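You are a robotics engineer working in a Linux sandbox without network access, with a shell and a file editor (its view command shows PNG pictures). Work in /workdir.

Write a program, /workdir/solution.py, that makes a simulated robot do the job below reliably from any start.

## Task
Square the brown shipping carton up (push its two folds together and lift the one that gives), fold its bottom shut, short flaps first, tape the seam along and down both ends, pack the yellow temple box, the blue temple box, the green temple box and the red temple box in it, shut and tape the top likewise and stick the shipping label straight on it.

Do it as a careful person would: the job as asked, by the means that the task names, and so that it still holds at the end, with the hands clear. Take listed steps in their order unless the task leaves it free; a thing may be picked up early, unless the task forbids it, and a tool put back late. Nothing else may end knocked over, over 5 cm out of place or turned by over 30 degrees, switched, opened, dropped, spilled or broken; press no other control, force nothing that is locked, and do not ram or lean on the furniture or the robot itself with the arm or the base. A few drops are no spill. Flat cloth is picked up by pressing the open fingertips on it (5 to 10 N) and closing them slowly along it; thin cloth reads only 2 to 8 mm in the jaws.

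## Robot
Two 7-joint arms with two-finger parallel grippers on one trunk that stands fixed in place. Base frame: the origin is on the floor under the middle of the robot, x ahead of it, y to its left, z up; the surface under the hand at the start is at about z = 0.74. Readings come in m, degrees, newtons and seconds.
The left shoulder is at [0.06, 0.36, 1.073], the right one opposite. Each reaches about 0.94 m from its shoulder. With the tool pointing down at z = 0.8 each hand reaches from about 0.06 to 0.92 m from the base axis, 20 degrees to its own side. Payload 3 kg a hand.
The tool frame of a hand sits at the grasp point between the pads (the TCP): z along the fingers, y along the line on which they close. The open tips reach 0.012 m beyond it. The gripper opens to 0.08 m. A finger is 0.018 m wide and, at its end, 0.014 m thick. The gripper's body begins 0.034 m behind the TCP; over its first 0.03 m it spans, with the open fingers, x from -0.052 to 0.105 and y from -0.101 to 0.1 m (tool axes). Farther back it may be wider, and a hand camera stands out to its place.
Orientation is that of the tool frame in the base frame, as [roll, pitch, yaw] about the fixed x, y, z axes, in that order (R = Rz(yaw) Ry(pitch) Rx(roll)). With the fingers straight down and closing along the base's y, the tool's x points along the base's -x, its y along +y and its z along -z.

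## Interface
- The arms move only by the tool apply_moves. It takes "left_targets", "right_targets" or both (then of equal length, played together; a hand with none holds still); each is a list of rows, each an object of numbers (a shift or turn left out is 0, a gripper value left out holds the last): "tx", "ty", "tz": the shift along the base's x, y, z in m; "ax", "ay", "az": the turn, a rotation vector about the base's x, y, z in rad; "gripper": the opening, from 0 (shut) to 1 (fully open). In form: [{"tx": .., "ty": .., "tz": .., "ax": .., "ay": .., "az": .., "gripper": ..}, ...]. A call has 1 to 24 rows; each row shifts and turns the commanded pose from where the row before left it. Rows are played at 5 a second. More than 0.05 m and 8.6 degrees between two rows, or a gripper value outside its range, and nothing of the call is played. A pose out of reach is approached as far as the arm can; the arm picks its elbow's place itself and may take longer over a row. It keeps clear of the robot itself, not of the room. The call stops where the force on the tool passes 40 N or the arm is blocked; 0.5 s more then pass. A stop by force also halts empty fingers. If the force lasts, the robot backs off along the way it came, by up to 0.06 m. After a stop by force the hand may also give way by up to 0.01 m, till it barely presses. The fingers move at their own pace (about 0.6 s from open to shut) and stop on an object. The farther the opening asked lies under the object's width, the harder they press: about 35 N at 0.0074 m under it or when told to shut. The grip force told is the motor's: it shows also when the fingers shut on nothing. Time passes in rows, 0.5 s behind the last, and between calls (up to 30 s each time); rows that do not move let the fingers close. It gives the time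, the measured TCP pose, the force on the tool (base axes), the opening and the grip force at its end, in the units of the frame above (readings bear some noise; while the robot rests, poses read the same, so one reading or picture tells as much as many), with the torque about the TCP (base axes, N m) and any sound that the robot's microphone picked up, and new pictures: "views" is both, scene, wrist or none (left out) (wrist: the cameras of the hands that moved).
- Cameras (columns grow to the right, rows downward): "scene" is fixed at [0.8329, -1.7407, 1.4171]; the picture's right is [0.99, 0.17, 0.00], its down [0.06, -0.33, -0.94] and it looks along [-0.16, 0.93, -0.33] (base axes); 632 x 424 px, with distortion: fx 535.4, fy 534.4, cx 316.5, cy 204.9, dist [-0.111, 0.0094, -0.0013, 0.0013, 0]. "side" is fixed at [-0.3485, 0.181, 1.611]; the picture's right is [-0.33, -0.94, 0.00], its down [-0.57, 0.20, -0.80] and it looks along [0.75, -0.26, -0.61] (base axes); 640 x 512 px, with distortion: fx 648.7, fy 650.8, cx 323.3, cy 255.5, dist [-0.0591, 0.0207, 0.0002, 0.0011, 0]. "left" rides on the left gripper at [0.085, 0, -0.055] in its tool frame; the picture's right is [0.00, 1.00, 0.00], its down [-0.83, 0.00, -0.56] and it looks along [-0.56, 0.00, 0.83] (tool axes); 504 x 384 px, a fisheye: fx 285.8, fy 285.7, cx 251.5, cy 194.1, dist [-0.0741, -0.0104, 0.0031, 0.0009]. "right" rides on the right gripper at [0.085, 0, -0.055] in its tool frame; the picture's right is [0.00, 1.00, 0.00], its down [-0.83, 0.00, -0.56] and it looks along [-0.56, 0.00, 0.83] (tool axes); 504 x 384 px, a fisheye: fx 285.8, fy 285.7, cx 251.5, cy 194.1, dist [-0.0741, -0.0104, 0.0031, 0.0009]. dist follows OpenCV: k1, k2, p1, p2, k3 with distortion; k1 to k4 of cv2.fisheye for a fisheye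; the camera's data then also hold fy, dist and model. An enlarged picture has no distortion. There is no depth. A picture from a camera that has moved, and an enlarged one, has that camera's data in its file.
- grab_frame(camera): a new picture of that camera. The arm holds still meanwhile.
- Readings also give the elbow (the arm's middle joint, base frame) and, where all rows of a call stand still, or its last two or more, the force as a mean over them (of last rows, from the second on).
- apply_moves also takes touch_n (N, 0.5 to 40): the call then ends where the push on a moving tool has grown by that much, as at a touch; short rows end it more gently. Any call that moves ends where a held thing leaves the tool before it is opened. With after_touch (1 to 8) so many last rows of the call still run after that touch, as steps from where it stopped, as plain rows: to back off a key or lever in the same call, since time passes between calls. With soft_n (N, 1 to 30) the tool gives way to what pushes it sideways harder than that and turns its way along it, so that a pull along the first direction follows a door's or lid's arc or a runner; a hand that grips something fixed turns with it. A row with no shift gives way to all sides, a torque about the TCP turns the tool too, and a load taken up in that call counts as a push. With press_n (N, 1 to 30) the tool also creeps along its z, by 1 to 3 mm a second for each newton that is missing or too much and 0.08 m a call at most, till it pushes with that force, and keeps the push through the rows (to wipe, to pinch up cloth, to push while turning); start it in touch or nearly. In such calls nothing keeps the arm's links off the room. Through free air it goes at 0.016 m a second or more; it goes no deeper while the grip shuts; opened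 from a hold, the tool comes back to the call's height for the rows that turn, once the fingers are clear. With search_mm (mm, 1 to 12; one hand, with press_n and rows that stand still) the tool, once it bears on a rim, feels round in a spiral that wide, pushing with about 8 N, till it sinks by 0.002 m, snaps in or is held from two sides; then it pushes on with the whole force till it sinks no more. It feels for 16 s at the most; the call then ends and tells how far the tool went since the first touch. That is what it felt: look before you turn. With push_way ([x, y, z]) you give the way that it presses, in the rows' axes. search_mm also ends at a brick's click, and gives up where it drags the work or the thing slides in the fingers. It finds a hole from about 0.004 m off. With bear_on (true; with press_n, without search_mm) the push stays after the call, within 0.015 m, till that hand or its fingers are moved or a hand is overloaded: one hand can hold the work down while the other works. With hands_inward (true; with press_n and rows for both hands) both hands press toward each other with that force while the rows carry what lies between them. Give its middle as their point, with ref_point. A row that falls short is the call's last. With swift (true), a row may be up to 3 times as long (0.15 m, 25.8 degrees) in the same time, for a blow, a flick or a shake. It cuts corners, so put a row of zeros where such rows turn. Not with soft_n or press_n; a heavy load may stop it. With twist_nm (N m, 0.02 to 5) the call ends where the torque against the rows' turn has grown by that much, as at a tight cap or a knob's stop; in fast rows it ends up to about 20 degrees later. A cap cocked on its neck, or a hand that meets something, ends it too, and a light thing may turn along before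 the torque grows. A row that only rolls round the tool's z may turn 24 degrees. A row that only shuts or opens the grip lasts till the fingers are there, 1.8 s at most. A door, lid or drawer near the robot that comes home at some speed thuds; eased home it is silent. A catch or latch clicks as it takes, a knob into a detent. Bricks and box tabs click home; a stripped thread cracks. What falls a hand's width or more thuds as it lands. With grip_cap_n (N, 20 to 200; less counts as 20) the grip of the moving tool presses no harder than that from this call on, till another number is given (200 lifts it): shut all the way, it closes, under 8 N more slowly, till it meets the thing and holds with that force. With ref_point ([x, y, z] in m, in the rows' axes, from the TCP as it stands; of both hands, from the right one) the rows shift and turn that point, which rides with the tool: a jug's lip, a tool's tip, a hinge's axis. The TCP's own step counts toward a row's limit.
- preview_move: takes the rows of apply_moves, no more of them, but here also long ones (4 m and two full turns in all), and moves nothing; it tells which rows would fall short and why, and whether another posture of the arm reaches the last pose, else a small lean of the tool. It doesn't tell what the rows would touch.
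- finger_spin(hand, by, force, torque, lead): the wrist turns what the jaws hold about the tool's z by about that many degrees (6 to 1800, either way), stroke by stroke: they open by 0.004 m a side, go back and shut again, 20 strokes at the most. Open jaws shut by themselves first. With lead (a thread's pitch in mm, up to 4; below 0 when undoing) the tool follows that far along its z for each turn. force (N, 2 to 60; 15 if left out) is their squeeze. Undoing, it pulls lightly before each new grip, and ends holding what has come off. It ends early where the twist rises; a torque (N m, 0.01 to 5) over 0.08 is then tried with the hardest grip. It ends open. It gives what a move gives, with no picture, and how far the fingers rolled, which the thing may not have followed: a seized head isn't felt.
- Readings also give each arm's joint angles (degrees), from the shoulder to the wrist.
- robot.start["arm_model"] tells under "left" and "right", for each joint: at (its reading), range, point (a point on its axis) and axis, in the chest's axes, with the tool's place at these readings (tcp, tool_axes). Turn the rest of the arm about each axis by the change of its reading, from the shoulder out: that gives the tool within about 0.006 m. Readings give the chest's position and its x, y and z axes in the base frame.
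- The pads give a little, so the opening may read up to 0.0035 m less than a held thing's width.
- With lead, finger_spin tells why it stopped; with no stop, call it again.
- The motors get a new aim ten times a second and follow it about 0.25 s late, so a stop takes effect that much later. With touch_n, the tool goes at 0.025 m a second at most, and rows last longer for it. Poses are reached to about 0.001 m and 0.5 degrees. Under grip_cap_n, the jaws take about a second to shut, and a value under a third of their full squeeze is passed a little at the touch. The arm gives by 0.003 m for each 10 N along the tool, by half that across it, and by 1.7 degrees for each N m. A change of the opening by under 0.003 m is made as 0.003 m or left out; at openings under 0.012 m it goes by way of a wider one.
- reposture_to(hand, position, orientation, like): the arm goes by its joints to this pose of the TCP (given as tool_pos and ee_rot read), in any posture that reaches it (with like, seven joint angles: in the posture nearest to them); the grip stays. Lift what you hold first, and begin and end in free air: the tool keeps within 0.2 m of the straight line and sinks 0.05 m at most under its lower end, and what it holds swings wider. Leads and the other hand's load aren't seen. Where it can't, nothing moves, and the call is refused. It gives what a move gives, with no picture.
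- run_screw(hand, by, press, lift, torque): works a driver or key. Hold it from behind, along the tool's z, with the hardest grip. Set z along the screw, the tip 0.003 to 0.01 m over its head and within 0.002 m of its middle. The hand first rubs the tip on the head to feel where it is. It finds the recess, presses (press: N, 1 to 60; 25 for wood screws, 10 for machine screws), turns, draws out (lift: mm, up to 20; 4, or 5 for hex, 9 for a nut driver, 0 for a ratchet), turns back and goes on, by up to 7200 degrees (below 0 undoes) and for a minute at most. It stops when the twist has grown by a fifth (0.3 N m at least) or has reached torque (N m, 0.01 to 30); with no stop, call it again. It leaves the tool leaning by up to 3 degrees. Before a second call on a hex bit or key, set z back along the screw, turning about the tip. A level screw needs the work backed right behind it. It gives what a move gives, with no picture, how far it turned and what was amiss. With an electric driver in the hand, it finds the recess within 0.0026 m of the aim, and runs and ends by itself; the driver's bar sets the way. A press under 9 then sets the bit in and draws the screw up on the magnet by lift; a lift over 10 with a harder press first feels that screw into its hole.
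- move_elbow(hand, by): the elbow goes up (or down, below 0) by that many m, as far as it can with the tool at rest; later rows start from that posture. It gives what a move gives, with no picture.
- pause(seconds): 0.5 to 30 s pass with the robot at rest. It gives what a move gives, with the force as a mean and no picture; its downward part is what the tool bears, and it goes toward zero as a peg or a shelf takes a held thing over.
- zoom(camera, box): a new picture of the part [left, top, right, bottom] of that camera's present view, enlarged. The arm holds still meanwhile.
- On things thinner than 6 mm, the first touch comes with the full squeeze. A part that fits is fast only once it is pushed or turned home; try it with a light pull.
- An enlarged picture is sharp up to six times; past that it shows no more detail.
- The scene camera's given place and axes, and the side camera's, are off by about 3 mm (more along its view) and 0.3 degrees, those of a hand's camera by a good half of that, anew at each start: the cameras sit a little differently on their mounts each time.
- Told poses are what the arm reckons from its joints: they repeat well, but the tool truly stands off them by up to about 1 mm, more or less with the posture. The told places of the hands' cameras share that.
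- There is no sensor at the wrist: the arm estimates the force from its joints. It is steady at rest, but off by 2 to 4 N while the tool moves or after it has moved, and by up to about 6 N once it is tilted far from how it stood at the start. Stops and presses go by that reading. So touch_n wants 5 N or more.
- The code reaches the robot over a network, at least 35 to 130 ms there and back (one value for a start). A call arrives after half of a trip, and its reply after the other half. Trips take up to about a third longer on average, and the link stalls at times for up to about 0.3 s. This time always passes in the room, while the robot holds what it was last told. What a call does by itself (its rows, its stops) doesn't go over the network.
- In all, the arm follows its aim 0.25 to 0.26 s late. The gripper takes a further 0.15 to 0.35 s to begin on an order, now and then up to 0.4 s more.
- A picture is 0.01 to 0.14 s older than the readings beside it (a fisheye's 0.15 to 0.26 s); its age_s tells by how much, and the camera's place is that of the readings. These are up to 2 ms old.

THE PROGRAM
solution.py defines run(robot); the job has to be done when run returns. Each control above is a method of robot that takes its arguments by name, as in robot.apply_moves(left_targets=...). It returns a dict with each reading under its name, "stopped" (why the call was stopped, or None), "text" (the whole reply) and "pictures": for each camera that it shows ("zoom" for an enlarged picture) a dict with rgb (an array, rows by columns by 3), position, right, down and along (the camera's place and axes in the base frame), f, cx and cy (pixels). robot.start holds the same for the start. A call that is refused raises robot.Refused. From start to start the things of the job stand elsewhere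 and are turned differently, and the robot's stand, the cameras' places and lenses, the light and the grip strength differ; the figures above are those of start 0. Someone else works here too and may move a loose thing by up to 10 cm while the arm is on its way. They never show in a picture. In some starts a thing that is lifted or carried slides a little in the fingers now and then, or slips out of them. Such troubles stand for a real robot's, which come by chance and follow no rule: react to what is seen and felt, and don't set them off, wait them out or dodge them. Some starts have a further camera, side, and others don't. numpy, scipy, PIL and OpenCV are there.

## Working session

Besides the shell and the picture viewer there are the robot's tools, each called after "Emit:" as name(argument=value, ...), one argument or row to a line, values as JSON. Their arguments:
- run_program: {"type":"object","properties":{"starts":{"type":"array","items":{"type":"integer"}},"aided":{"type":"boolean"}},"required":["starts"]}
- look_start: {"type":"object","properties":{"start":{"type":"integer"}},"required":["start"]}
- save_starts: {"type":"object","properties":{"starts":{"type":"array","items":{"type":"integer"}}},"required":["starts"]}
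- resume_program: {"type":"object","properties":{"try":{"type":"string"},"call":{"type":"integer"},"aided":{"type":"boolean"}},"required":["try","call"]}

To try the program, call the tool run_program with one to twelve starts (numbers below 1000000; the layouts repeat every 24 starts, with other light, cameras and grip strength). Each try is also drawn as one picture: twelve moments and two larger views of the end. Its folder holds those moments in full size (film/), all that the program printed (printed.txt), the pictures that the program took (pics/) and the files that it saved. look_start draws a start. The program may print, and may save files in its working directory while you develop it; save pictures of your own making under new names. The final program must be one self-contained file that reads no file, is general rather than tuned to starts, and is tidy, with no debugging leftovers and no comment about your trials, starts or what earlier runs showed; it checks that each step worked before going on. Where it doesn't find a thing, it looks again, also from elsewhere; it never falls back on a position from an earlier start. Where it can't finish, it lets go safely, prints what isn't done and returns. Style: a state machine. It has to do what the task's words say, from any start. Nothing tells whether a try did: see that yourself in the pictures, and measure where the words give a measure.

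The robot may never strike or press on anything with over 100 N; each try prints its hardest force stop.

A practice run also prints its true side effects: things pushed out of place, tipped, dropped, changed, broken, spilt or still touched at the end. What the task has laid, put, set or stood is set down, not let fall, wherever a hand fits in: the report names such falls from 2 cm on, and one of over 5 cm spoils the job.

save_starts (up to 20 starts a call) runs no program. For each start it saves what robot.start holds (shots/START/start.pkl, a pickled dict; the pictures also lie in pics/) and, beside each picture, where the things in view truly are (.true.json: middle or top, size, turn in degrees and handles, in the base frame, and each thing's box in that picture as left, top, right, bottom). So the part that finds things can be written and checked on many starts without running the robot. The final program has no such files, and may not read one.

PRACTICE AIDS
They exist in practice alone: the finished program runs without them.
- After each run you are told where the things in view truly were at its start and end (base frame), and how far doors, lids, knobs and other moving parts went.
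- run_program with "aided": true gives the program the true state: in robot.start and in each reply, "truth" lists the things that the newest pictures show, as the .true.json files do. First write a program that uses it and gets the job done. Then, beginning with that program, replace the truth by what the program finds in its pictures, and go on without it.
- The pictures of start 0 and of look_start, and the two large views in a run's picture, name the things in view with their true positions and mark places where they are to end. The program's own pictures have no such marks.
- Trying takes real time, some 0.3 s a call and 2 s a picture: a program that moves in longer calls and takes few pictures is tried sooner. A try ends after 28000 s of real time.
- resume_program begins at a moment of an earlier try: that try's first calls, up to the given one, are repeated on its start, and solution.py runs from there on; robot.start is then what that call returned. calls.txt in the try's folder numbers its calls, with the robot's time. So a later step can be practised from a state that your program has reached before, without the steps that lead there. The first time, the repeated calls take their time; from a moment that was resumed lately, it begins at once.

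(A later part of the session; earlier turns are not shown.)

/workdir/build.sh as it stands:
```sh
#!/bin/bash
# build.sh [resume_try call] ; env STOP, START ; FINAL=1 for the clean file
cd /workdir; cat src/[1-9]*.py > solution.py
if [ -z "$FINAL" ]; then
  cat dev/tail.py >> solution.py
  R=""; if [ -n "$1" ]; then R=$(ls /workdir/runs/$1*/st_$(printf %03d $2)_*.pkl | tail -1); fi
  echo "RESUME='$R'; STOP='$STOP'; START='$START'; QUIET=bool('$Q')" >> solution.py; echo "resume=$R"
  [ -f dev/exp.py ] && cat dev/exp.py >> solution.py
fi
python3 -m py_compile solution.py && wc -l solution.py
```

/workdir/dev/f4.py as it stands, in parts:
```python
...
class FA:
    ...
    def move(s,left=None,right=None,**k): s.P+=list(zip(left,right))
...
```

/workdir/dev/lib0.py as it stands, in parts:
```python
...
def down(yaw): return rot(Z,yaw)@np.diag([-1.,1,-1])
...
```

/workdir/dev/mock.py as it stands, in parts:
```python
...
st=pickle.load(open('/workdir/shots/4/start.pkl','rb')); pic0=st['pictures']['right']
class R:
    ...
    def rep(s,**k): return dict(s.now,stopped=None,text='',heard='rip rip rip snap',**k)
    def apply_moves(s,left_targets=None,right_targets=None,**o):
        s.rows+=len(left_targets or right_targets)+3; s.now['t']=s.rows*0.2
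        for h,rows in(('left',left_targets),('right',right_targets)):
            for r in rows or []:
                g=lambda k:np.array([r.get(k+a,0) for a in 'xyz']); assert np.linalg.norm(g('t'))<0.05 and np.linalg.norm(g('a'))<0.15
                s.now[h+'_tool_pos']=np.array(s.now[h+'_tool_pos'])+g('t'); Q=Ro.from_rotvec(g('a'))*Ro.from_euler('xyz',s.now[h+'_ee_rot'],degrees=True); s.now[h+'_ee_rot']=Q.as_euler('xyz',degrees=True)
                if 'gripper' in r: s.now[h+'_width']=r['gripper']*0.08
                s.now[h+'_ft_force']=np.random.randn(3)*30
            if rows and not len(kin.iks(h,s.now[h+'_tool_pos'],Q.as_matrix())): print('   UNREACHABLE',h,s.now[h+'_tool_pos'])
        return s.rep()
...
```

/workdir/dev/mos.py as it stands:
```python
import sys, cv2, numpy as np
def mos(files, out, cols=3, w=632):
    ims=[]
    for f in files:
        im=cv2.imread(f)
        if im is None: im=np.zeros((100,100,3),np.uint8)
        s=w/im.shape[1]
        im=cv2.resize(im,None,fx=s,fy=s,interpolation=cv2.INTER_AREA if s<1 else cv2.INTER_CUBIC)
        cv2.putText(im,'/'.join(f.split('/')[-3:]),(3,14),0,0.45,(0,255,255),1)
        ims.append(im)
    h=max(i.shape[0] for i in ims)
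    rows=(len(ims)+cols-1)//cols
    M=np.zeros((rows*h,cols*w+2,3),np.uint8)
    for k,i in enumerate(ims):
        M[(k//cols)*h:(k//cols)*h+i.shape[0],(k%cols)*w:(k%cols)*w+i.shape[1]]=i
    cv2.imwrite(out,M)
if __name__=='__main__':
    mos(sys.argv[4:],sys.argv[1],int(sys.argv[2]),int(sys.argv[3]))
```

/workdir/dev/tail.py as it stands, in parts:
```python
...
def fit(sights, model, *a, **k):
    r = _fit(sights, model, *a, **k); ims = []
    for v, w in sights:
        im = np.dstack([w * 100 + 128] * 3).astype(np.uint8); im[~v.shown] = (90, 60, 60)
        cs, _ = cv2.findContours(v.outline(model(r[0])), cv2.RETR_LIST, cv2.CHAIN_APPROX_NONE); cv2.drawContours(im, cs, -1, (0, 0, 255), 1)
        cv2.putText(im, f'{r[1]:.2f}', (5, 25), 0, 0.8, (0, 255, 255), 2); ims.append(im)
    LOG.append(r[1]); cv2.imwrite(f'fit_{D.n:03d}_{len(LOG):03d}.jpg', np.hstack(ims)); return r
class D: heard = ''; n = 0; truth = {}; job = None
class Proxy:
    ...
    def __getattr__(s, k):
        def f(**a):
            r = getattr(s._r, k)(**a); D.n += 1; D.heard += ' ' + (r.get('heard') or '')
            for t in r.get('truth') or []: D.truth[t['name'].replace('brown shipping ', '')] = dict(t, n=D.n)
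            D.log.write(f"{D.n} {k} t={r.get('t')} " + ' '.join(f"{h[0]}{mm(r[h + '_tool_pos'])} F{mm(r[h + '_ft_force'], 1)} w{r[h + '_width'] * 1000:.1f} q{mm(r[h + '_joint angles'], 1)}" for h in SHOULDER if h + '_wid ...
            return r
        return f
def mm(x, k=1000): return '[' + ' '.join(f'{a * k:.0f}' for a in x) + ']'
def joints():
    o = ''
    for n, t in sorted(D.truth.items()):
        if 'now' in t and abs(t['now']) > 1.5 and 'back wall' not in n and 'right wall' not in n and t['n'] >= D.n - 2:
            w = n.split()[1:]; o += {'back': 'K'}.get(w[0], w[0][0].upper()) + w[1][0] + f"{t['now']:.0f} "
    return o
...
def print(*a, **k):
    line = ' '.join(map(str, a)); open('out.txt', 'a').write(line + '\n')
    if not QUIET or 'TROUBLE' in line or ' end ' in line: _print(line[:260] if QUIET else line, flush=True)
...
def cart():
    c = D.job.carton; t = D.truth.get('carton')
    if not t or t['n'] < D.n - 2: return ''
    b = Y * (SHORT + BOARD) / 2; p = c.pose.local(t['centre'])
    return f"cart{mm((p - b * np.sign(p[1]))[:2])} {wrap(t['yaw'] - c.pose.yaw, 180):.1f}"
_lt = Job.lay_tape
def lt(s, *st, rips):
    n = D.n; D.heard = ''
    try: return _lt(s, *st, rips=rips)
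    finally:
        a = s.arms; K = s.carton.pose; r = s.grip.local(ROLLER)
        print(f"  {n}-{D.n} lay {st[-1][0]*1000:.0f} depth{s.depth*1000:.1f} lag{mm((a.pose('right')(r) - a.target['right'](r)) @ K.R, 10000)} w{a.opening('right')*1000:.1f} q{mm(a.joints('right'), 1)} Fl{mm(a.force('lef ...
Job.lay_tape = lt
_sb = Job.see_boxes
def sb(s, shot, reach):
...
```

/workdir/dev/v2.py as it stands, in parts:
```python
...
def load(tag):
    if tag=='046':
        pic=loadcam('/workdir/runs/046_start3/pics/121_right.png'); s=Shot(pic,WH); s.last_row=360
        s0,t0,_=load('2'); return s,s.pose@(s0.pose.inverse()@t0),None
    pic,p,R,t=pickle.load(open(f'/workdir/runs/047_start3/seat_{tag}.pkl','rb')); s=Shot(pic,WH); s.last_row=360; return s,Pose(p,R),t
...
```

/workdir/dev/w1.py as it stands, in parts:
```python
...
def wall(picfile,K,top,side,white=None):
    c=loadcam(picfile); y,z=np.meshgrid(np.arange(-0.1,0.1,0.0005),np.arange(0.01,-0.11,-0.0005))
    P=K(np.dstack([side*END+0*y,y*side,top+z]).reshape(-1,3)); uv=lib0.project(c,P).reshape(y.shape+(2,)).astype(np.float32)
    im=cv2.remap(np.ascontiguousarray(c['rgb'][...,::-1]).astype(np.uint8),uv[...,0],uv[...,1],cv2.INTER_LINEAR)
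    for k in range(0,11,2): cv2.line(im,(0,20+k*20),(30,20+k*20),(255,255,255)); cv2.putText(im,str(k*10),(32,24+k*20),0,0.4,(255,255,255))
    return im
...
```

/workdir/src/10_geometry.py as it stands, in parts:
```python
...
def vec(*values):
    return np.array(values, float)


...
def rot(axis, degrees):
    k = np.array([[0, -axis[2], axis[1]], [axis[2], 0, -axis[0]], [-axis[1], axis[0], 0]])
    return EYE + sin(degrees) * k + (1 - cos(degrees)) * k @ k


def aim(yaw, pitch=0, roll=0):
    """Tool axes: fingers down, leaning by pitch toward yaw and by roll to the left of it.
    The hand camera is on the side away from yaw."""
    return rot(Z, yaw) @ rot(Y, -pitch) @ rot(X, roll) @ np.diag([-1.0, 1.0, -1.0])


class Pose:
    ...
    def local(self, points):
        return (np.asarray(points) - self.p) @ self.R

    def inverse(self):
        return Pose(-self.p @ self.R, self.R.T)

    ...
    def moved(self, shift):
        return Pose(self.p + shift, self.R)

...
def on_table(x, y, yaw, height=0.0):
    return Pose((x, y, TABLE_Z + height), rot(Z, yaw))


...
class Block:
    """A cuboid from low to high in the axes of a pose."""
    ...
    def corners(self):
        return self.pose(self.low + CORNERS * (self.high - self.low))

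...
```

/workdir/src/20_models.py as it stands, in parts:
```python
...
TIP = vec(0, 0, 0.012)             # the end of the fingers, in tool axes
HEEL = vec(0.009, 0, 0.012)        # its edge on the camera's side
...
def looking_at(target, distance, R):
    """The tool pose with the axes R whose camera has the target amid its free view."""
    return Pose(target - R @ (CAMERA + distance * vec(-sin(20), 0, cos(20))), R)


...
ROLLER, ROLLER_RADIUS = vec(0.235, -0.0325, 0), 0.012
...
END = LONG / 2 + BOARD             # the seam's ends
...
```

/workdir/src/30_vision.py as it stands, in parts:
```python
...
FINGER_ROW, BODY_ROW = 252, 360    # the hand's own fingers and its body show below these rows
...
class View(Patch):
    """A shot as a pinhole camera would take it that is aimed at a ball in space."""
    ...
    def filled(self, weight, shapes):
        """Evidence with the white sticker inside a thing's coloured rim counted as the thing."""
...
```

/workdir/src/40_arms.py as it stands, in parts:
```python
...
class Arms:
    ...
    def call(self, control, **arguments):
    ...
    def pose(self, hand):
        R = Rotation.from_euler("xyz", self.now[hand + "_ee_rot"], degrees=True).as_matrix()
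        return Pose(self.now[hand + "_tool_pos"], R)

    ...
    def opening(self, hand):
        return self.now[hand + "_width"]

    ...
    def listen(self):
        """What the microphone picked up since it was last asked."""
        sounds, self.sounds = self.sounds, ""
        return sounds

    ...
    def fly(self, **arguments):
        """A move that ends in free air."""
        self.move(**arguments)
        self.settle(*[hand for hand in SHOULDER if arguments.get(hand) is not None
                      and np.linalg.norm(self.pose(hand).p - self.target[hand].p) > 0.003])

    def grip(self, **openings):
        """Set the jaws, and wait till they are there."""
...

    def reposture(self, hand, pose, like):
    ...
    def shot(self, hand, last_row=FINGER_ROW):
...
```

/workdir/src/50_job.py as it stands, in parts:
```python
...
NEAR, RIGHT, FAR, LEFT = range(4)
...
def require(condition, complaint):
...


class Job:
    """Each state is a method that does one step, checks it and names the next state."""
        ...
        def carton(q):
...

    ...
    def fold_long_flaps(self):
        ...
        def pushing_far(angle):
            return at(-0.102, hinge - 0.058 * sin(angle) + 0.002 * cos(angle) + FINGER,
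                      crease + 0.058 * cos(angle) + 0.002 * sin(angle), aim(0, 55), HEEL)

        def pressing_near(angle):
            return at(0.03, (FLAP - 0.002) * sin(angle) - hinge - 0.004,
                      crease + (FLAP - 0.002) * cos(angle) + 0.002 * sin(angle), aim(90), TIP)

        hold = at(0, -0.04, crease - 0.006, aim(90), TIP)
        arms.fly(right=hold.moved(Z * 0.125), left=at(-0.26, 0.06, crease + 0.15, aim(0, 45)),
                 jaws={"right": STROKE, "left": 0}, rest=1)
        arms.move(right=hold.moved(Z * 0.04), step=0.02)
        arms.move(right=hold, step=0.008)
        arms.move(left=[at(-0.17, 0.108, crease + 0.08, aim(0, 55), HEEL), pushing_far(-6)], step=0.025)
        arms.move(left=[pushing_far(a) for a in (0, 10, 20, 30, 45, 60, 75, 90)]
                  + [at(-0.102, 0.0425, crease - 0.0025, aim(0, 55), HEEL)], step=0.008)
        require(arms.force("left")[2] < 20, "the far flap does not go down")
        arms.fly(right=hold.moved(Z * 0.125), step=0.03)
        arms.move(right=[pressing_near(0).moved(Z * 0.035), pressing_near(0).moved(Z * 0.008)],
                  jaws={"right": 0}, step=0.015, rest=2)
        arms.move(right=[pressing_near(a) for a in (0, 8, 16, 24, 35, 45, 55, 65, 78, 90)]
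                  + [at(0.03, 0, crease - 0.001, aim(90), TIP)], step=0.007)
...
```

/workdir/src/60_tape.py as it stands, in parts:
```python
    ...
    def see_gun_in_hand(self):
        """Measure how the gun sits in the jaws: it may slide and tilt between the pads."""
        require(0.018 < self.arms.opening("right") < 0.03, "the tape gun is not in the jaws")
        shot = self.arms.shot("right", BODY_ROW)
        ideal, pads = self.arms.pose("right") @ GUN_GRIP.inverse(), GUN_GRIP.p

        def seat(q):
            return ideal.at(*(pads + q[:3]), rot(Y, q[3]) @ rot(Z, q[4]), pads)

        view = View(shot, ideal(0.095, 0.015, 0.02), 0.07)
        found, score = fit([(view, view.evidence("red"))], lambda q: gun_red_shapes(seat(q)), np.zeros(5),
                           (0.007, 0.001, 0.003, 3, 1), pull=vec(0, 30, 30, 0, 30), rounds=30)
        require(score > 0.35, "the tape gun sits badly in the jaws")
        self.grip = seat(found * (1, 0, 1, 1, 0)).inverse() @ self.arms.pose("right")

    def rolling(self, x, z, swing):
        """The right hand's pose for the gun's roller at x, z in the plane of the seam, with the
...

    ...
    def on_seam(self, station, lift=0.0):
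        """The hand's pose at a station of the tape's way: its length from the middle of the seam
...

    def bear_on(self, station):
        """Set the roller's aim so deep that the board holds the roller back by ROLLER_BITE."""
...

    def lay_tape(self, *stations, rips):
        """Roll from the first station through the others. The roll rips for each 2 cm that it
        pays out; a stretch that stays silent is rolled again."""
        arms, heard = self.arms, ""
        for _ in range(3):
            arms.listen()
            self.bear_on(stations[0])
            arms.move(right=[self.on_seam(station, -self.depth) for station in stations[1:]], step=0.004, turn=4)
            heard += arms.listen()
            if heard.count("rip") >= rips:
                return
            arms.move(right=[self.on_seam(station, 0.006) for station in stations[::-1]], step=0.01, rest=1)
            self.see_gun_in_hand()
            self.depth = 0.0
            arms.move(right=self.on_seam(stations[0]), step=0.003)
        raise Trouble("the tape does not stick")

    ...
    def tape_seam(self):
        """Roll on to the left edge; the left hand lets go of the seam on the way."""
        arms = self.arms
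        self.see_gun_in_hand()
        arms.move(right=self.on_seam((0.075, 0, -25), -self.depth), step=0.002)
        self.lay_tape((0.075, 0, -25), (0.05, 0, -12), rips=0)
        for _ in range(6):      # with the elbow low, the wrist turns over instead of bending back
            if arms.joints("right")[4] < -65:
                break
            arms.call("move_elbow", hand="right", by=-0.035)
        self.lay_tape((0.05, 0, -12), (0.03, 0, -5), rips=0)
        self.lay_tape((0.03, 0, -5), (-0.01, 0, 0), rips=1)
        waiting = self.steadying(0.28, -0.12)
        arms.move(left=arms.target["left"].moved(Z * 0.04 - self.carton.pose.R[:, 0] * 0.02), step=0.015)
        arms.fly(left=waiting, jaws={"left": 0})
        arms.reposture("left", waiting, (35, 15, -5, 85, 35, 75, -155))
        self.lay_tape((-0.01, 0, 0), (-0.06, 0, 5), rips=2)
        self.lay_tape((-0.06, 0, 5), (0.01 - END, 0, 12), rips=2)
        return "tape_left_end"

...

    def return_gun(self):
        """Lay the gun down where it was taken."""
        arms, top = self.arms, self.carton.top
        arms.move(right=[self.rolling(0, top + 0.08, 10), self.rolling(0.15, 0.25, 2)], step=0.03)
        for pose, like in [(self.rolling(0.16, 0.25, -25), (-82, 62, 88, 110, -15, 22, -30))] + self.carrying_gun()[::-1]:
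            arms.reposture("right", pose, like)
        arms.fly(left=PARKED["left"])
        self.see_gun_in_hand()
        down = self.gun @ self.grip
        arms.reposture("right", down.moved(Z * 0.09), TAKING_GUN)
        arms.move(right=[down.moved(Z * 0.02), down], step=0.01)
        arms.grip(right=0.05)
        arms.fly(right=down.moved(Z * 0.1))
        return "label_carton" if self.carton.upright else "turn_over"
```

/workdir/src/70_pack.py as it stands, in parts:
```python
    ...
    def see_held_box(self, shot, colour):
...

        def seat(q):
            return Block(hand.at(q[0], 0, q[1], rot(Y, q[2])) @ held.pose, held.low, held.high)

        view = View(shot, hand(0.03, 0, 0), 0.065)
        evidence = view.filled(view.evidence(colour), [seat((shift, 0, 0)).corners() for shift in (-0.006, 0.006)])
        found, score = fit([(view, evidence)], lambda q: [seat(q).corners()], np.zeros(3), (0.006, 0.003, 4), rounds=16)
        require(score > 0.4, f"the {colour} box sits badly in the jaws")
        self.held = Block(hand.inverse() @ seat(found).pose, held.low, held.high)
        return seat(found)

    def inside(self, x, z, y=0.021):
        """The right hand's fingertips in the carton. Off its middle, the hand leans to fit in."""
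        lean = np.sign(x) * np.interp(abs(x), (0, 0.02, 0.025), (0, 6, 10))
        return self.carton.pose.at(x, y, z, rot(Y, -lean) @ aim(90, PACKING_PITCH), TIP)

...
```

View /tmp/m.png

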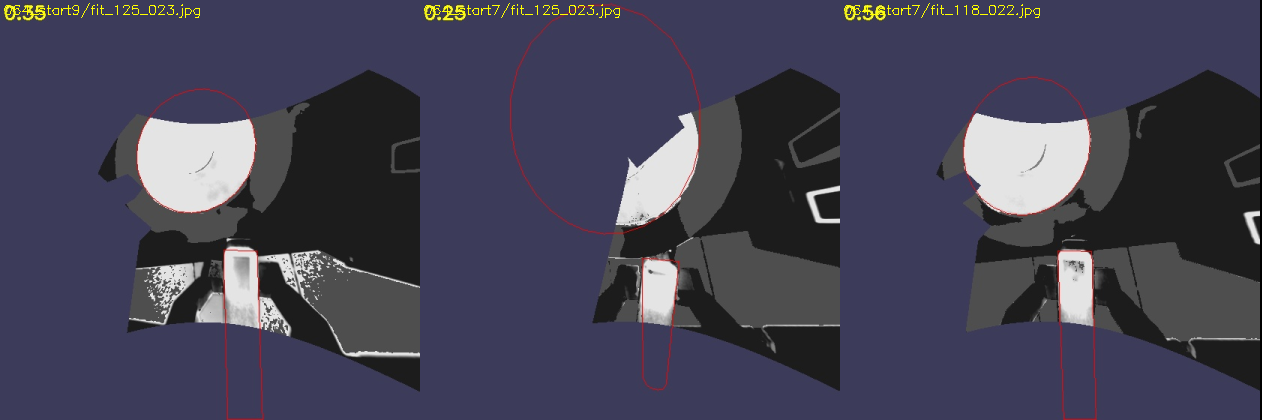

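```bash
cd /workdir; python3 - <<'EOF'
p='src/60_tape.py'; s=open(p).read()
s=s.replace('''        shot = self.arms.shot("right", BODY_ROW)
        ideal, pads''','''        shot = self.arms.shot("right", BODY_ROW)
        shot.hiding.clear()
        ideal, pads''')
s=s.replace('require(score > 0.35, "the tape gun sits badly','require(score > 0.2, "the tape gun sits badly')
a=s.index('    def lay_tape(self'); b=s.index('    def return_gun')
s=s[:a]+'''    def set_roller(self, station):
        """From just off the board, look how the gun sits and set the roller down."""
        self.arms.move(right=self.on_seam(station, 0.007), step=0.01, rest=1)
        self.see_gun_in_hand()
        self.depth = 0.0
        self.arms.move(right=[self.on_seam(station, 0.006), self.on_seam(station)], step=0.003)

    def lay_tape(self, *stations):
        """Roll from the first station through the others. The roll rips for each 2 cm that it pays
        out; where it snaps or stays silent, the roller starts again where it last ripped."""
        arms, way = self.arms, [stations[0]]
        for a, b in zip(stations, stations[1:]):
            way += list(np.linspace(a, b, int(abs(b[0] - a[0]) / 0.017) + 2)[1:])
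        at = anchor = faults = 0
        while at < len(way) - 1:
            self.bear_on(way[at])
            at += 1
            arms.move(right=self.on_seam(way[at], -self.depth), step=0.004, turn=4)
            heard, silent = arms.listen(), abs(way[at][0] - way[anchor][0])
            if ("snap" in heard and at > 1) or (silent > 0.04 and "rip" not in heard):
                faults += 1
                require(faults < 4, "the tape does not stick")
                arms.move(right=[self.on_seam(station, 0.007) for station in way[anchor:at + 1][::-1]], step=0.01)
                self.set_roller(way[anchor])
                way, at, anchor = way[anchor:], 0, 0
            elif "rip" in heard:
                anchor = at

    def tape_right_end(self):
        """Start the strip low on the right wall and roll it up over the edge."""
        arms, first = self.arms, (END + 0.051, 90, -55)
        arms.move(right=[self.on_seam((END, 90, -60), 0.025), self.on_seam(first, 0.02)], step=0.02)
        self.set_roller(first)
        self.lay_tape(first, (END + 0.03, 90, -64), (END + 0.002, 90, -64))
        arms.move(right=self.on_seam((END, 65, -62), -0.6 * self.depth - 0.001), step=0.003)
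        self.depth = 0.0025
        arms.move(right=[self.on_seam(station, -self.depth) for station in ((END, 35, -58), (END - 0.004, 0, -52))], step=0.003)
        self.lay_tape((END - 0.004, 0, -52), (0.1, 0, -38), (0.075, 0, -25), (0.05, 0, -12))
        return "tape_seam"

    def tape_seam(self):
        """Roll on to the left edge; the left hand lets go of the seam on the way."""
        arms = self.arms
        for _ in range(6):      # with the elbow low, the wrist turns over instead of bending back
            if arms.joints("right")[4] < -65:
                break
            arms.call("move_elbow", hand="right", by=-0.035)
        self.lay_tape((0.05, 0, -12), (0.03, 0, -5), (-0.01, 0, 0))
        waiting = self.steadying(0.28, -0.12)
        arms.move(left=arms.target["left"].moved(Z * 0.04 - self.carton.pose.R[:, 0] * 0.02), step=0.015)
        arms.fly(left=waiting, jaws={"left": 0})
        arms.reposture("left", waiting, (35, 15, -5, 85, 35, 75, -155))
        self.lay_tape((-0.01, 0, 0), (0.003 - END, 0, 12))
        return "tape_left_end"

    def steadying(self, height, shift=0.0):
        """The left hand's shut fingers on the far flap, with the arm over the tape gun."""
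        return self.carton.pose.at(shift - 0.053, 0.074, self.carton.top + height, aim(-50, 30) @ rot(Z, 70), TIP)

    def tape_left_end(self):
        """Steady the carton, roll the strip down the left wall and tear it off."""
        arms, swing = self.arms, 74 if self.carton.upright else 82
        first, last = (-END - 0.005, -90, swing), (-END - 0.066, -90, swing)
        arms.move(right=[self.on_seam((0.003 - END, 0, s), 0.009) for s in np.linspace(12, swing, 5)], step=0.02)
        arms.move(left=[self.steadying(0.07), self.steadying(0.012)], step=0.025)
        arms.move(left=self.steadying(-0.004), step=0.004)
        arms.move(right=[self.on_seam((-END, facing, swing), 0.008) for facing in (-30, -60, -90)], step=0.006)
        self.set_roller(first)
        self.lay_tape(first, last)
        arms.move(right=self.on_seam(last, 0.02), step=0.01)
        arms.move(left=self.steadying(0.04), step=0.015)
        arms.fly(left=self.steadying(0.28, -0.12))
        arms.move(right=[self.rolling(-0.17, self.carton.top + 0.01, 65), self.rolling(-0.16, self.carton.top + 0.09, 35)], step=0.02)
        require("snap" in arms.listen(), "the tape did not tear off")
        return "return_gun"

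'''+s[b:]
open(p,'w').write(s)
p='src/50_job.py'; s=open(p).read()
s=s.replace("[at(-0.17, 0.108, crease + 0.08, aim(0, 55), HEEL), pushing_far(-6)]","[pushing_far(lean).moved(carton.pose.R @ vec(-0.068, 0, 0.022)), pushing_far(lean)]")
s=s.replace('''        hold = at(0, -0.04''','''        lean, hold = min(carton.flaps[FAR], 0) - 12, at(0, -0.04''')
open(p,'w').write(s)
p='dev/tail.py'; s=open(p).read()
a=s.index('_lt = Job.lay_tape'); b=s.index('_sb = Job.see_boxes')
s=s[:a]+'''_lt = Job.lay_tape
def lt(s, *st):
    n = D.n; D.heard = ''
    try: return _lt(s, *st)
    finally:
        a = s.arms; K = s.carton.pose; r = s.grip.local(ROLLER)
        print(f"  {n}-{D.n} lay {st[0][0]*1000:.0f}..{st[-1][0]*1000:.0f} depth{s.depth*1000:.1f} w{a.opening('right')*1000:.1f} q{mm(a.joints('right'), 1)} {cart()} {''.join(w[0] for w in D.heard.split())}", flush=True)
Job.lay_tape = lt
'''+s[b:]
s=s.replace('''f" {r.get('heard') or ''} {r.get('stopped') or ''}\\n")''','''f" {r.get('heard') or ''} {r.get('stopped') or ''} | {joints()} {cart() if D.job and D.job.carton else ''}\\n")''')
open(p,'w').write(s)
EOF
cat > dev/exp.py <<'EOF'
def inspect(s):
    a = s.arms; K = s.carton
    a.fly(left=looking_at(K.pose(-END, 0, K.top - 0.02), 0.27, aim(K.pose.yaw + 10, 30)), rest=1)
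    a.shot('left'); return None
Job.inspect = inspect
_rg = Job.return_gun
def rg(s): _rg(s); return 'inspect'
Job.return_gun = rg
EOF
./build.sh 064_start7 90 && timeout 100 python3 dev/mock.py | grep -v '^  [0-9]' | tail -5
```

```text
resume=/workdir/runs/064_start7/st_090_tape_right_end.pkl
1626 solution.py
146 tape_seam t=73 real=1
217 tape_left_end t=152 real=2
247 return_gun t=192 real=3
259 inspect t=204 real=3
261 end None real=3
```

Emit:
resume_program(
  try="064_start7",
  call=90,
  aided=true,
)

```text
start 7: the program ran to its end; ended at 320 s after 71 calls; force stops 0; side effects: none; picture: runs/065_start7/film.png
truly, at the start (base frame, m): brown shipping carton middle [0.645, -0.168, 0.742], turned -45.0 degrees; yellow temple box middle [0.457, -0.094, 0.757], turned 47.0 degrees; brown shipping carton inside top [0.613, -0.2, 0.828], turned -45.0 degrees; blue temple box middle [0.4, -0.018, 0.757], turned -88.0 degrees; green temple box middle [0.564, 0.012, 0.757], turned 46.0 degrees; red temple box middle [0.507, 0.068, 0.757], turned 43.0 degrees; shipping label middle [0.634, 0.139, 0.815], turned -45.0 degrees; label feeder middle [0.653, 0.158, 0.777], turned -45.0 degrees; brown shipping carton left bottom flap middle [0.556, -0.207, 0.749], turned to 0.0 degrees (shut 90.0, open 0.0); brown shipping carton front bottom flap middle [0.578, -0.235, 0.742], turned to 0.0 degrees (shut 90.0, open 0.0); brown shipping carton left wall middle [0.62, -0.144, 0.749], turned to 2.0 degrees (shut 90.0, open 0.0); brown shipping carton back bottom flap middle [0.699, -0.355, 0.752], turned to 0.0 degrees (shut 90.0, open 0.0); brown shipping carton right bottom flap middle [0.726, -0.377, 0.745], turned to -0.0 degrees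 (shut 90.0, open 0.0); brown shipping carton left top flap middle [0.684, -0.08, 0.749], turned to 0.0 degrees (shut 90.0, open 0.0); brown shipping carton back wall middle [0.765, -0.289, 0.752], turned to 178.0 degrees (shut 90.0, open 0.0); brown shipping carton front top flap middle [0.711, -0.102, 0.742], turned to 0.0 degrees (shut 90.0, open 0.0)
truly, at the end (base frame, m): brown shipping carton middle [0.563, -0.277, 0.876], turned -49.0 degrees; yellow temple box middle [0.457, -0.094, 0.757], turned 47.0 degrees; brown shipping carton inside top [0.629, -0.221, 0.921], turned -49.0 degrees; blue temple box middle [0.4, -0.018, 0.757], turned -88.0 degrees; green temple box middle [0.564, 0.012, 0.757], turned 46.0 degrees; red temple box middle [0.507, 0.068, 0.757], turned 43.0 degrees; shipping label middle [0.634, 0.139, 0.815], turned -45.0 degrees; red tape gun middle [0.92, -0.426, 0.769], turned 27.0 degrees; black plug middle [1.016, -0.53, 0.746], turned -172.0 degrees; brown shipping carton left bottom flap middle [0.579, -0.164, 0.923], turned to 89.9 degrees (shut 90.0, open 0.0); brown shipping carton right wall middle [0.71, -0.316, 0.876], turned to 88.0 degrees (shut 90.0, open 0.0); brown shipping carton left wall middle [0.552, -0.131, 0.876], turned to 88.0 degrees (shut 90.0, open 0.0); red plug middle [1.036, -0.599, 0.746], turned -172.0 degrees; brown shipping carton right top flap middle [0.71, -0.315, 0.787], turned to 0.8 degrees (shut 90.0, open 0.0); white plug middle [1.023, -0.636, 0.746], turned -169.0 degrees; brown shipping carton right bottom flap middle [0.683, -0.282, 0.923], turned to 89.9 degrees (shut 90.0, open 0.0)
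truly, parts that move: brown shipping carton left bottom flap turns from 90 (shut) to 0 (open) degrees: 0 at the start, -0.3 to 131.3 on the way, 89.9 at the end; brown shipping carton front bottom flap turns from 90 (shut) to 0 (open) degrees: 0 at the start, -1.4 to 90.3 on the way, 90.2 at the end; brown shipping carton left wall turns from 90 (shut) to 0 (open) degrees: 2 at the start, 2 to 119.8 on the way, 88 at the end; brown shipping carton back bottom flap turns from 90 (shut) to 0 (open) degrees: 0 at the start, -12.9 to 90.4 on the way, 90.1 at the end; brown shipping carton right bottom flap turns from 90 (shut) to 0 (open) degrees: -0 at the start, -0.2 to 130.4 on the way, 89.9 at the end; brown shipping carton left top flap turns from 90 (shut) to 0 (open) degrees: 0 at the start, -1.3 to 0 on the way, -1.1 at the end; brown shipping carton back wall turns from 90 (shut) to 0 (open) degrees: 178 at the start, 60.2 to 178 on the way, 92 at the end; brown shipping carton front top flap turns from 90 (shut) to 0 (open) degrees: 0 at the start, -1.4 to 1.2 on the way, 1 at the end
90 tape_right_end t=198 real=0
  93 inhand d[2 0 -0] piv1.8 s0.62 w22.0 grip25 err h[3 1 2] c[2 1 -1]
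  94-99 lay 174..126 depth1.7 w22.0 q[-67 75 71 86 17 46 -37] cart[-3 -1] 0.2 rrr
  101-108 lay 120..50 depth1.6 w22.0 q[-85 47 93 131 7 4 -47] cart[-3 -1] 0.2 rrr
108 tape_seam t=228 real=47
  112-117 lay 50..-10 depth1.6 w22.0 q[-84 61 94 131 -98 14 37] cart[-3 -1] 0.2 rrr
  120-127 lay -10..-120 depth1.6 w22.0 q[-81 57 108 142 -120 32 63] cart[-12 -3] 0.2 rrrrr
127 tape_left_end t=259 real=85
  133 inhand d[0 0 -0] piv2.9 s0.51 w22.0 grip25 err h[2 1 2] c[0 -1 -2]
  134-143 lay -128..-190 depth9.2 w22.0 q[-64 -29 126 141 -118 56 92] cart[12 3] 4.2 rr
147 return_gun t=290 real=123
  155 inhand d[1 -0 -1] piv0.5 s0.53 w22.0 grip25 err h[2 -0 0] c[2 -1 -2]
159 inspect t=317 real=154
161 end None real=157
```

```bash
cd /workdir/runs/065_start7; sed -n '30,57p' log.txt | sed 's/q\[[^]]*\]//; s/Kb90\|Fb90\|Lb90\|Rb90\|Lw88//g; s/apply_moves//; s/  */ /g' | cut -c1-130; cat ../../dev/w1.py | head -30; ls pics | tail -2
```

```text
120 reposture_to t=246.5 l[585 -30 1219] F[1 0 0] w0.0 | Kt3 cart[-4 -1] 0.2
121 t=248.2 r[622 -224 1132] F[3 -2 6] w22.0 rip | cart[-4 -3] 0.2
122 t=250.0 r[610 -207 1133] F[2 -1 8] w22.0 rip | cart[-4 -3] 0.2
123 t=251.7 r[597 -190 1134] F[2 -1 9] w22.0 | cart[-4 -3] 0.2
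124 t=253.4 r[585 -172 1134] F[2 -2 5] w22.0 rip | cart[-4 -4] 0.2
125 t=255.2 r[572 -155 1134] F[3 -1 8] w22.0 rip | cart[-4 -4] 0.2
126 t=256.9 r[560 -138 1134] F[2 -1 8] w22.0 | cart[-4 -4] 0.2
127 t=258.7 r[546 -120 1135] F[2 -1 8] w22.0 rip | cart[-12 -3] 0.2
128 t=262.0 r[444 22 1008] F[1 3 -8] w22.0 | cart[-4 -4] 0.2
129 t=265.3 l[656 -127 951] F[2 1 -1] w0.0 | cart[-4 -4] 0.2
130 t=266.6 l[656 -127 944] F[-2 2 13] w0.0 | cart[-4 -3] 0.2
131 t=269.3 r[431 40 988] F[2 1 -11] w22.0 | cart[-4 -3] 0.2
132 t=270.3 r[431 40 983] F[2 2 -9] w22.0 | cart[-4 -3] 0.2
133 grab_frame t=None | cart[-4 -3] 0.2
134 t=272.4 r[434 37 984] F[-1 6 -9] w22.0 rip | cart[-2 -3] 0.2
135 t=273.1 r[435 35 984] F[-0 6 -7] w22.0 | cart[1 -1] 1.2
136 t=274.1 r[436 34 984] F[-2 6 -8] w22.0 | cart[3 -0] 2.2
137 t=274.8 r[436 33 984] F[-3 6 -7] w22.0 | cart[3 -0] 2.2
138 t=276.2 r[437 32 968] F[-2 5 -8] w22.0 rip | cart[6 1] 3.2
139 t=277.1 r[438 31 968] F[-2 5 -9] w22.0 | cart[10 2] 4.2
140 t=277.9 r[438 30 968] F[-3 8 -7] w22.0 | cart[10 2] 4.2
141 t=279.2 r[439 30 953] F[-3 7 -7] w22.0 | cart[11 2] 4.2
142 t=280.5 r[438 30 938] F[-3 7 -6] w22.0 rip | cart[11 2] 4.2
143 t=281.9 r[438 29 923] F[-1 7 -6] w22.0 | cart[12 3] 4.2
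144 t=283.0 r[424 51 923] F[4 -0 -10] w22.0 | cart[11 2] 4.2
145 t=284.1 l[656 -128 979] F[1 1 -3] w0.0 | cart[10 3] 5.2
146 t=286.1 l[585 -30 1219] F[0 -0 -1] w0.0 | cart[10 3] 5.2
147 t=289.9 r[481 -27 1194] F[1 2 -7] w22.0 snap | cart[10 3] 5.2
exec(open("/workdir/dev/vt.py").read())
import lib0
def wall(picfile,K,top,side,white=None):
    c=loadcam(picfile); y,z=np.meshgrid(np.arange(-0.1,0.1,0.0005),np.arange(0.01,-0.11,-0.0005))
    P=K(np.dstack([side*END+0*y,y*side,top+z]).reshape(-1,3)); uv=lib0.project(c,P).reshape(y.shape+(2,)).astype(np.float32)
    im=cv2.remap(np.ascontiguousarray(c['rgb'][...,::-1]).astype(np.uint8),uv[...,0],uv[...,1],cv2.INTER_LINEAR)
    for k in range(0,11,2): cv2.line(im,(0,20+k*20),(30,20+k*20),(255,255,255)); cv2.putText(im,str(k*10),(32,24+k*20),0,0.4,(255,255,255))
    return im
if __name__=='__main__':
    K=on_table(0.595,-0.26,-57.1)
    cv2.imwrite('/workdir/dev/m.png',np.hstack([wall('/workdir/runs/056_start4/pics/'+f,K,0.189,-1) for f in('186_zoom.png','185_left.png')]))
196_left.json
196_left.png
```

```bash
cd /workdir; cat > dev/w2.py <<'EOF'
exec(open("/workdir/dev/w1.py").read().split("if __name__")[0])
import sys
f,x,y,yaw,top=sys.argv[1],*map(float,sys.argv[2:6])
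im=wall(f,on_table(x,y,yaw),top,-1); o=cv2.imread(f); h=im.shape[0]
cv2.imwrite('/tmp/m.png',np.hstack([cv2.resize(im,None,fx=384/h,fy=384/h),o]))
EOF
python3 dev/w2.py runs/065_start7/pics/196_left.png 0.629 -0.221 -49 0.189
```

```text
(no output)
```

View /tmp/m.png

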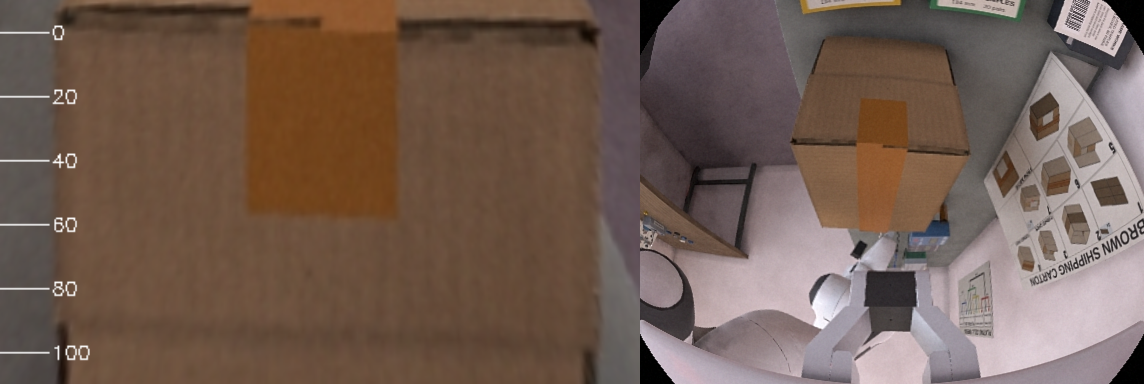

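```bash
cd /workdir; python3 - <<'EOF'
p='src/60_tape.py'; s=open(p).read()
s=s.replace("(0.003 - END, 0,","(0.01 - END, 0,").replace("shift - 0.053, 0.074,","shift - 0.053, 0.062,").replace("self.steadying(-0.004), step=0.004","self.steadying(-0.0065), step=0.004")
open(p,'w').write(s)
EOF
rm dev/exp.py; Q=1 START=turn_over STOP=label_carton ./build.sh 065 159
```

```text
resume=/workdir/runs/065_start7/st_159_inspect.pkl
1618 solution.py
```

Emit:
resume_program(
  try="065_start7",
  call=159,
  aided=true,
)

```text
start 7: the program ran to its end; ended at 597 s after 138 calls; force stops 0; side effects: ship blue is still touched; picture: runs/066_start7/film.png
truly, at the start (base frame, m): brown shipping carton middle [0.645, -0.168, 0.742], turned -45.0 degrees; yellow temple box middle [0.457, -0.094, 0.757], turned 47.0 degrees; brown shipping carton inside top [0.613, -0.2, 0.828], turned -45.0 degrees; blue temple box middle [0.4, -0.018, 0.757], turned -88.0 degrees; green temple box middle [0.564, 0.012, 0.757], turned 46.0 degrees; red temple box middle [0.507, 0.068, 0.757], turned 43.0 degrees; shipping label middle [0.634, 0.139, 0.815], turned -45.0 degrees; label feeder middle [0.653, 0.158, 0.777], turned -45.0 degrees; brown shipping carton left bottom flap middle [0.556, -0.207, 0.749], turned to 0.0 degrees (shut 90.0, open 0.0); brown shipping carton front bottom flap middle [0.578, -0.235, 0.742], turned to 0.0 degrees (shut 90.0, open 0.0); brown shipping carton left wall middle [0.62, -0.144, 0.749], turned to 2.0 degrees (shut 90.0, open 0.0); brown shipping carton back bottom flap middle [0.699, -0.355, 0.752], turned to 0.0 degrees (shut 90.0, open 0.0); brown shipping carton right bottom flap middle [0.726, -0.377, 0.745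], turned to -0.0 degrees (shut 90.0, open 0.0); brown shipping carton left top flap middle [0.684, -0.08, 0.749], turned to 0.0 degrees (shut 90.0, open 0.0); brown shipping carton back wall middle [0.765, -0.289, 0.752], turned to 178.0 degrees (shut 90.0, open 0.0); brown shipping carton front top flap middle [0.711, -0.102, 0.742], turned to 0.0 degrees (shut 90.0, open 0.0)
truly, at the end (base frame, m): brown shipping carton middle [0.767, -0.253, 0.792], turned -82.0 degrees; yellow temple box middle [0.69, -0.203, 0.764], turned 10.0 degrees; brown shipping carton inside top [0.681, -0.266, 0.748], turned -82.0 degrees; blue temple box middle [0.736, -0.259, 1.08], turned -171.0 degrees; green temple box middle [0.564, 0.012, 0.757], turned 46.0 degrees; red temple box middle [0.507, 0.068, 0.757], turned 43.0 degrees; shipping label middle [0.634, 0.139, 0.815], turned -45.0 degrees; brown shipping carton front top flap middle [0.768, -0.253, 0.886], turned to -0.7 degrees (shut 90.0, open 0.0); brown shipping carton left top flap middle [0.663, -0.147, 0.882], turned to -1.1 degrees (shut 90.0, open 0.0); brown shipping carton right top flap middle [0.7, -0.389, 0.882], turned to 0.8 degrees (shut 90.0, open 0.0); brown shipping carton back top flap middle [0.596, -0.284, 0.886], turned to 0.1 degrees (shut 90.0, open 0.0); brown shipping carton left wall middle [0.663, -0.148, 0.792], turned to 88.0 degrees (shut 90.0, open 0.0); brown shipping carton right wall middle [0.699, -0.389, 0.792], turned to 88.0 degrees (shut 90.0, open 0.0); brown shipping carton back wall middle [0.596, -0.284, 0.792], turned to 92.0 degrees (shut 90.0, open 0.0); brown shipping carton front bottom flap middle [0.724, -0.259, 0.742], turned to 90.1 degrees (shut 90.0, open 0.0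); carton leaflet middle [0.902, -0.046, 0.888], turned -45.0 degrees
truly, parts that move: brown shipping carton left bottom flap turns from 90 (shut) to 0 (open) degrees: 0 at the start, 0 to 90 on the way, 89.8 at the end; brown shipping carton front bottom flap turns from 90 (shut) to 0 (open) degrees: 0 at the start, 0 to 90.3 on the way, 90.1 at the end; brown shipping carton left wall turns from 90 (shut) to 0 (open) degrees: 2 at the start, 2 to 88 on the way, 88 at the end; brown shipping carton back bottom flap turns from 90 (shut) to 0 (open) degrees: 0 at the start, 0 to 90.3 on the way, 90 at the end; brown shipping carton right bottom flap turns from 90 (shut) to 0 (open) degrees: -0 at the start, -0 to 90 on the way, 89.8 at the end; brown shipping carton left top flap turns from 90 (shut) to 0 (open) degrees: 0 at the start, -1.2 to 0 on the way, -1.1 at the end; brown shipping carton back wall turns from 90 (shut) to 0 (open) degrees: 178 at the start, 92 to 178 on the way, 92 at the end; brown shipping carton front top flap turns from 90 (shut) to 0 (open) degrees: 0 at the start, -1.3 to 1 on the way, -0.7 at the end
211 TROUBLE the yellow box sits badly in the jaws ['place_box:1397', 'hb:1608', 'see_held_box:1372', 'require:674']
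231 TROUBLE the yellow box sits badly in the jaws ['place_box:1397', 'hb:1608', 'see_held_box:1372', 'require:674']
251 TROUBLE the yellow box sits badly in the jaws ['place_box:1397', 'hb:1608', 'see_held_box:1372', 'require:674']
297 TROUBLE the blue box sits badly in the jaws ['place_box:1397', 'hb:1608', 'see_held_box:1372', 'require:674']
```

```bash
cd /workdir/runs; cut -c1-130 066*/out.txt | grep -v "boxes\|held"
```

```text
159 turn_over t=317 real=0
  163 see d[7 3] y-48.9 sh87 fl[90 90 89 90] s0.91 err[-0 0] -0.1 Kb90 Fb90 Lb90 Lw88 Rb90 
  180 see d[-0 7] y-80.8 sh92 fl[1 1 2 1] s0.79 err[0 1] -0.2 Kb90 Fb90 Lb90 Lw88 Rb90 
182 check_packing t=376 real=59
  184 see d[-0 0] y-80.4 sh92 fl[1 1 1 1] s0.73 err[1 0] -0.6 Fb90 Lw88 Rb90 
  184 inside  | true 
184 pick_box t=379 real=65
192 shift_box t=398 real=84
198 check_packing t=406 real=94
  200 see d[-0 -0] y-80.3 sh91 fl[1 1 1 1] s0.81 err[1 1] -0.7 Kb90 Fb90 Lb90 Lw88 Rb90 
  200 inside  | true 
200 pick_box t=410 real=99
208 place_box t=427 real=119
  211  Kb90 Fb90 Lb90 Lw88  l[-591 -285 400] F[1 0 -0] w80 e0 r[1 61 349] F[-2 -5 -6] w42 e1
211 recover_packing t=432 real=128
212 shift_box t=433 real=130
218 check_packing t=444 real=142
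  220 see d[-0 1] y-80.3 sh91 fl[1 1 1 1] s0.81 err[1 0] -0.7 Kb90 Fb90 Lb90 Lw88 
  220 inside  | true 
220 pick_box t=447 real=146
228 place_box t=463 real=161
  231  Kb90 Fb90 Lb90 Lw88  l[-591 -286 400] F[-0 1 1] w80 e0 r[0 61 349] F[-1 -4 -6] w42 e1
231 recover_packing t=468 real=170
232 shift_box t=469 real=172
238 check_packing t=481 real=186
  240 see d[2 -1] y-80.5 sh92 fl[1 1 1 1] s0.80 err[-1 1] -0.5 Kb90 Fb90 Lb90 Lw88 
  240 inside  | true 
240 pick_box t=484 real=191
248 place_box t=503 real=210
  251  Kb90 Fb90 Lb90 Lw88  l[-592 -287 400] F[1 1 -1] w80 e0 r[1 61 349] F[-1 -5 -6] w42 e1
251 recover_packing t=508 real=217
252 shift_box t=509 real=218
258 check_packing t=521 real=230
  260 see d[-1 0] y-80.5 sh92 fl[1 1 1 1] s0.80 err[0 1] -0.5 Kb90 Fb90 Lb90 Lw88 
  260 inside  | true 
260 pick_box t=524 real=235
268 place_box t=539 real=248
  271 see d[-1 -0] y-80.4 sh92 fl[1 1 1 0] s0.88 err[2 1] -0.6 Kb90 Fb90 Lb90 Lw88 
284 check_packing t=574 real=282
  286 see d[-6 1] y-81.2 sh92 fl[1 1 1 0] s0.79 err[1 1] -0.8 Kb90 Fb90 Lw88 
  286 inside y[-87 -40] | true y[-63 19 24]1
286 pick_box t=575 real=285
294 place_box t=592 real=300
  297  Kb90 Fb90 Lb90 Lw88  l[-580 -296 400] F[-0 2 -0] w80 e0 r[-1 61 350] F[-3 -4 -6] w42 e1
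```

```bash
cd /workdir/runs/066_start7; grep "held" out.txt; grep -n "grab_frame" calls.txt | awk '$0 ~ /:(211|297) /'; python3 - <<'EOF'
import json,glob,pickle,numpy as np
for f in sorted(glob.glob('pics/*.json')):
    j=json.load(open(f))
    if abs(j['position'][2]-1.17)<0.03: print(f[5:8],np.round(j['position'],2).tolist(),end=' ')
EOF
```

```text
  211 held c[1 0 11] tilt7 s0.25 w42 true[2 0 11]
211 TROUBLE the yellow box sits badly in the jaws ['place_box:1397', 'hb:1608', 'see_held_box:1372', 'require:674']
  231 held c[1 0 11] tilt7 s0.23 w42 true[1 -1 11]
231 TROUBLE the yellow box sits badly in the jaws ['place_box:1397', 'hb:1608', 'see_held_box:1372', 'require:674']
  251 held c[1 0 11] tilt7 s0.23 w42 true[1 -0 11]
251 TROUBLE the yellow box sits badly in the jaws ['place_box:1397', 'hb:1608', 'see_held_box:1372', 'require:674']
  271 held c[1 0 9] tilt5 s0.47 w42 true[1 0 12]
  297 held c[1 -0 11] tilt7 s0.25 w42 true[1 -0 11]
297 TROUBLE the blue box sits badly in the jaws ['place_box:1397', 'hb:1608', 'see_held_box:1372', 'require:674']
211:211 431.6 s grab_frame
297:297 597.3 s grab_frame
218 [0.45, -0.05, 1.15] 224 [0.68, -0.28, 1.17] 241 [0.68, -0.28, 1.17] 253 [0.68, -0.28, 1.17] 263 [0.68, -0.28, 1.17] 275 [0.68, -0.28, 1.17] 284 [0.68, -0.28, 1.17] 296 [0.68, -0.28, 1.17] 306 [0.68, -0.28, 1.17] 317 [0.68, -0.28, 1.17] 333 [0.68, -0.27, 1.17] 345 [0.68, -0.27, 1.17] 
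```

```bash
cd /workdir/runs/066_start7; python3 ../../dev/mos.py /tmp/m.png 4 330 pics/253_right.png $(ls fit_211*|head -1) pics/345_right.png $(ls fit_297*|head -1)
```

```text
(no output)
```

View /tmp/m.png

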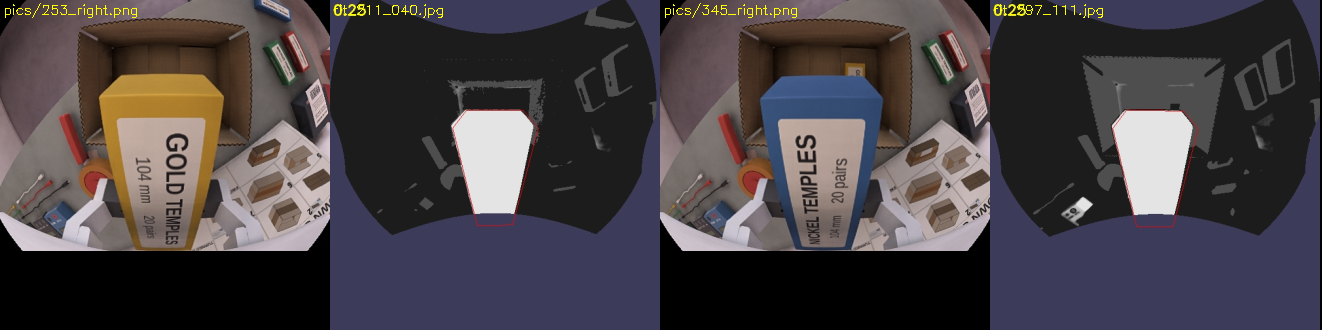

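```bash
cd /workdir; python3 - <<'EOF'
p='src/70_pack.py'; s=open(p).read()
a=s.index('        def seat(q):'); b=s.index('    def inside(self')
s=s[:a]+'''        def seat(q):
            return Block(hand.at(*q[:3], rot(Y, q[3])) @ held.pose, held.low, held.high)

        view = View(shot, hand(0.03, 0, 0), 0.065, rim=0.001)
        evidence = view.filled(view.evidence(colour), [seat((x, y, 0, 0)).corners() for x in (-0.006, 0.006) for y in (-0.002, 0.002)])
        found, score = fit([(view, evidence)], lambda q: [seat(q).corners()], np.zeros(4), (0.006, 0.001, 0.003, 4), rounds=16)
        require(score > 0.35, f"the {colour} box sits badly in the jaws")
        self.held = Block(hand.inverse() @ seat(found * (1, 0, 1, 1)).pose, held.low, held.high)
        return seat(found)

'''+s[b:]
open(p,'w').write(s)
EOF
Q=1 STOP=label_carton ./build.sh 066 294
```

```text
resume=/workdir/runs/066_start7/st_294_place_box.pkl
1618 solution.py
```

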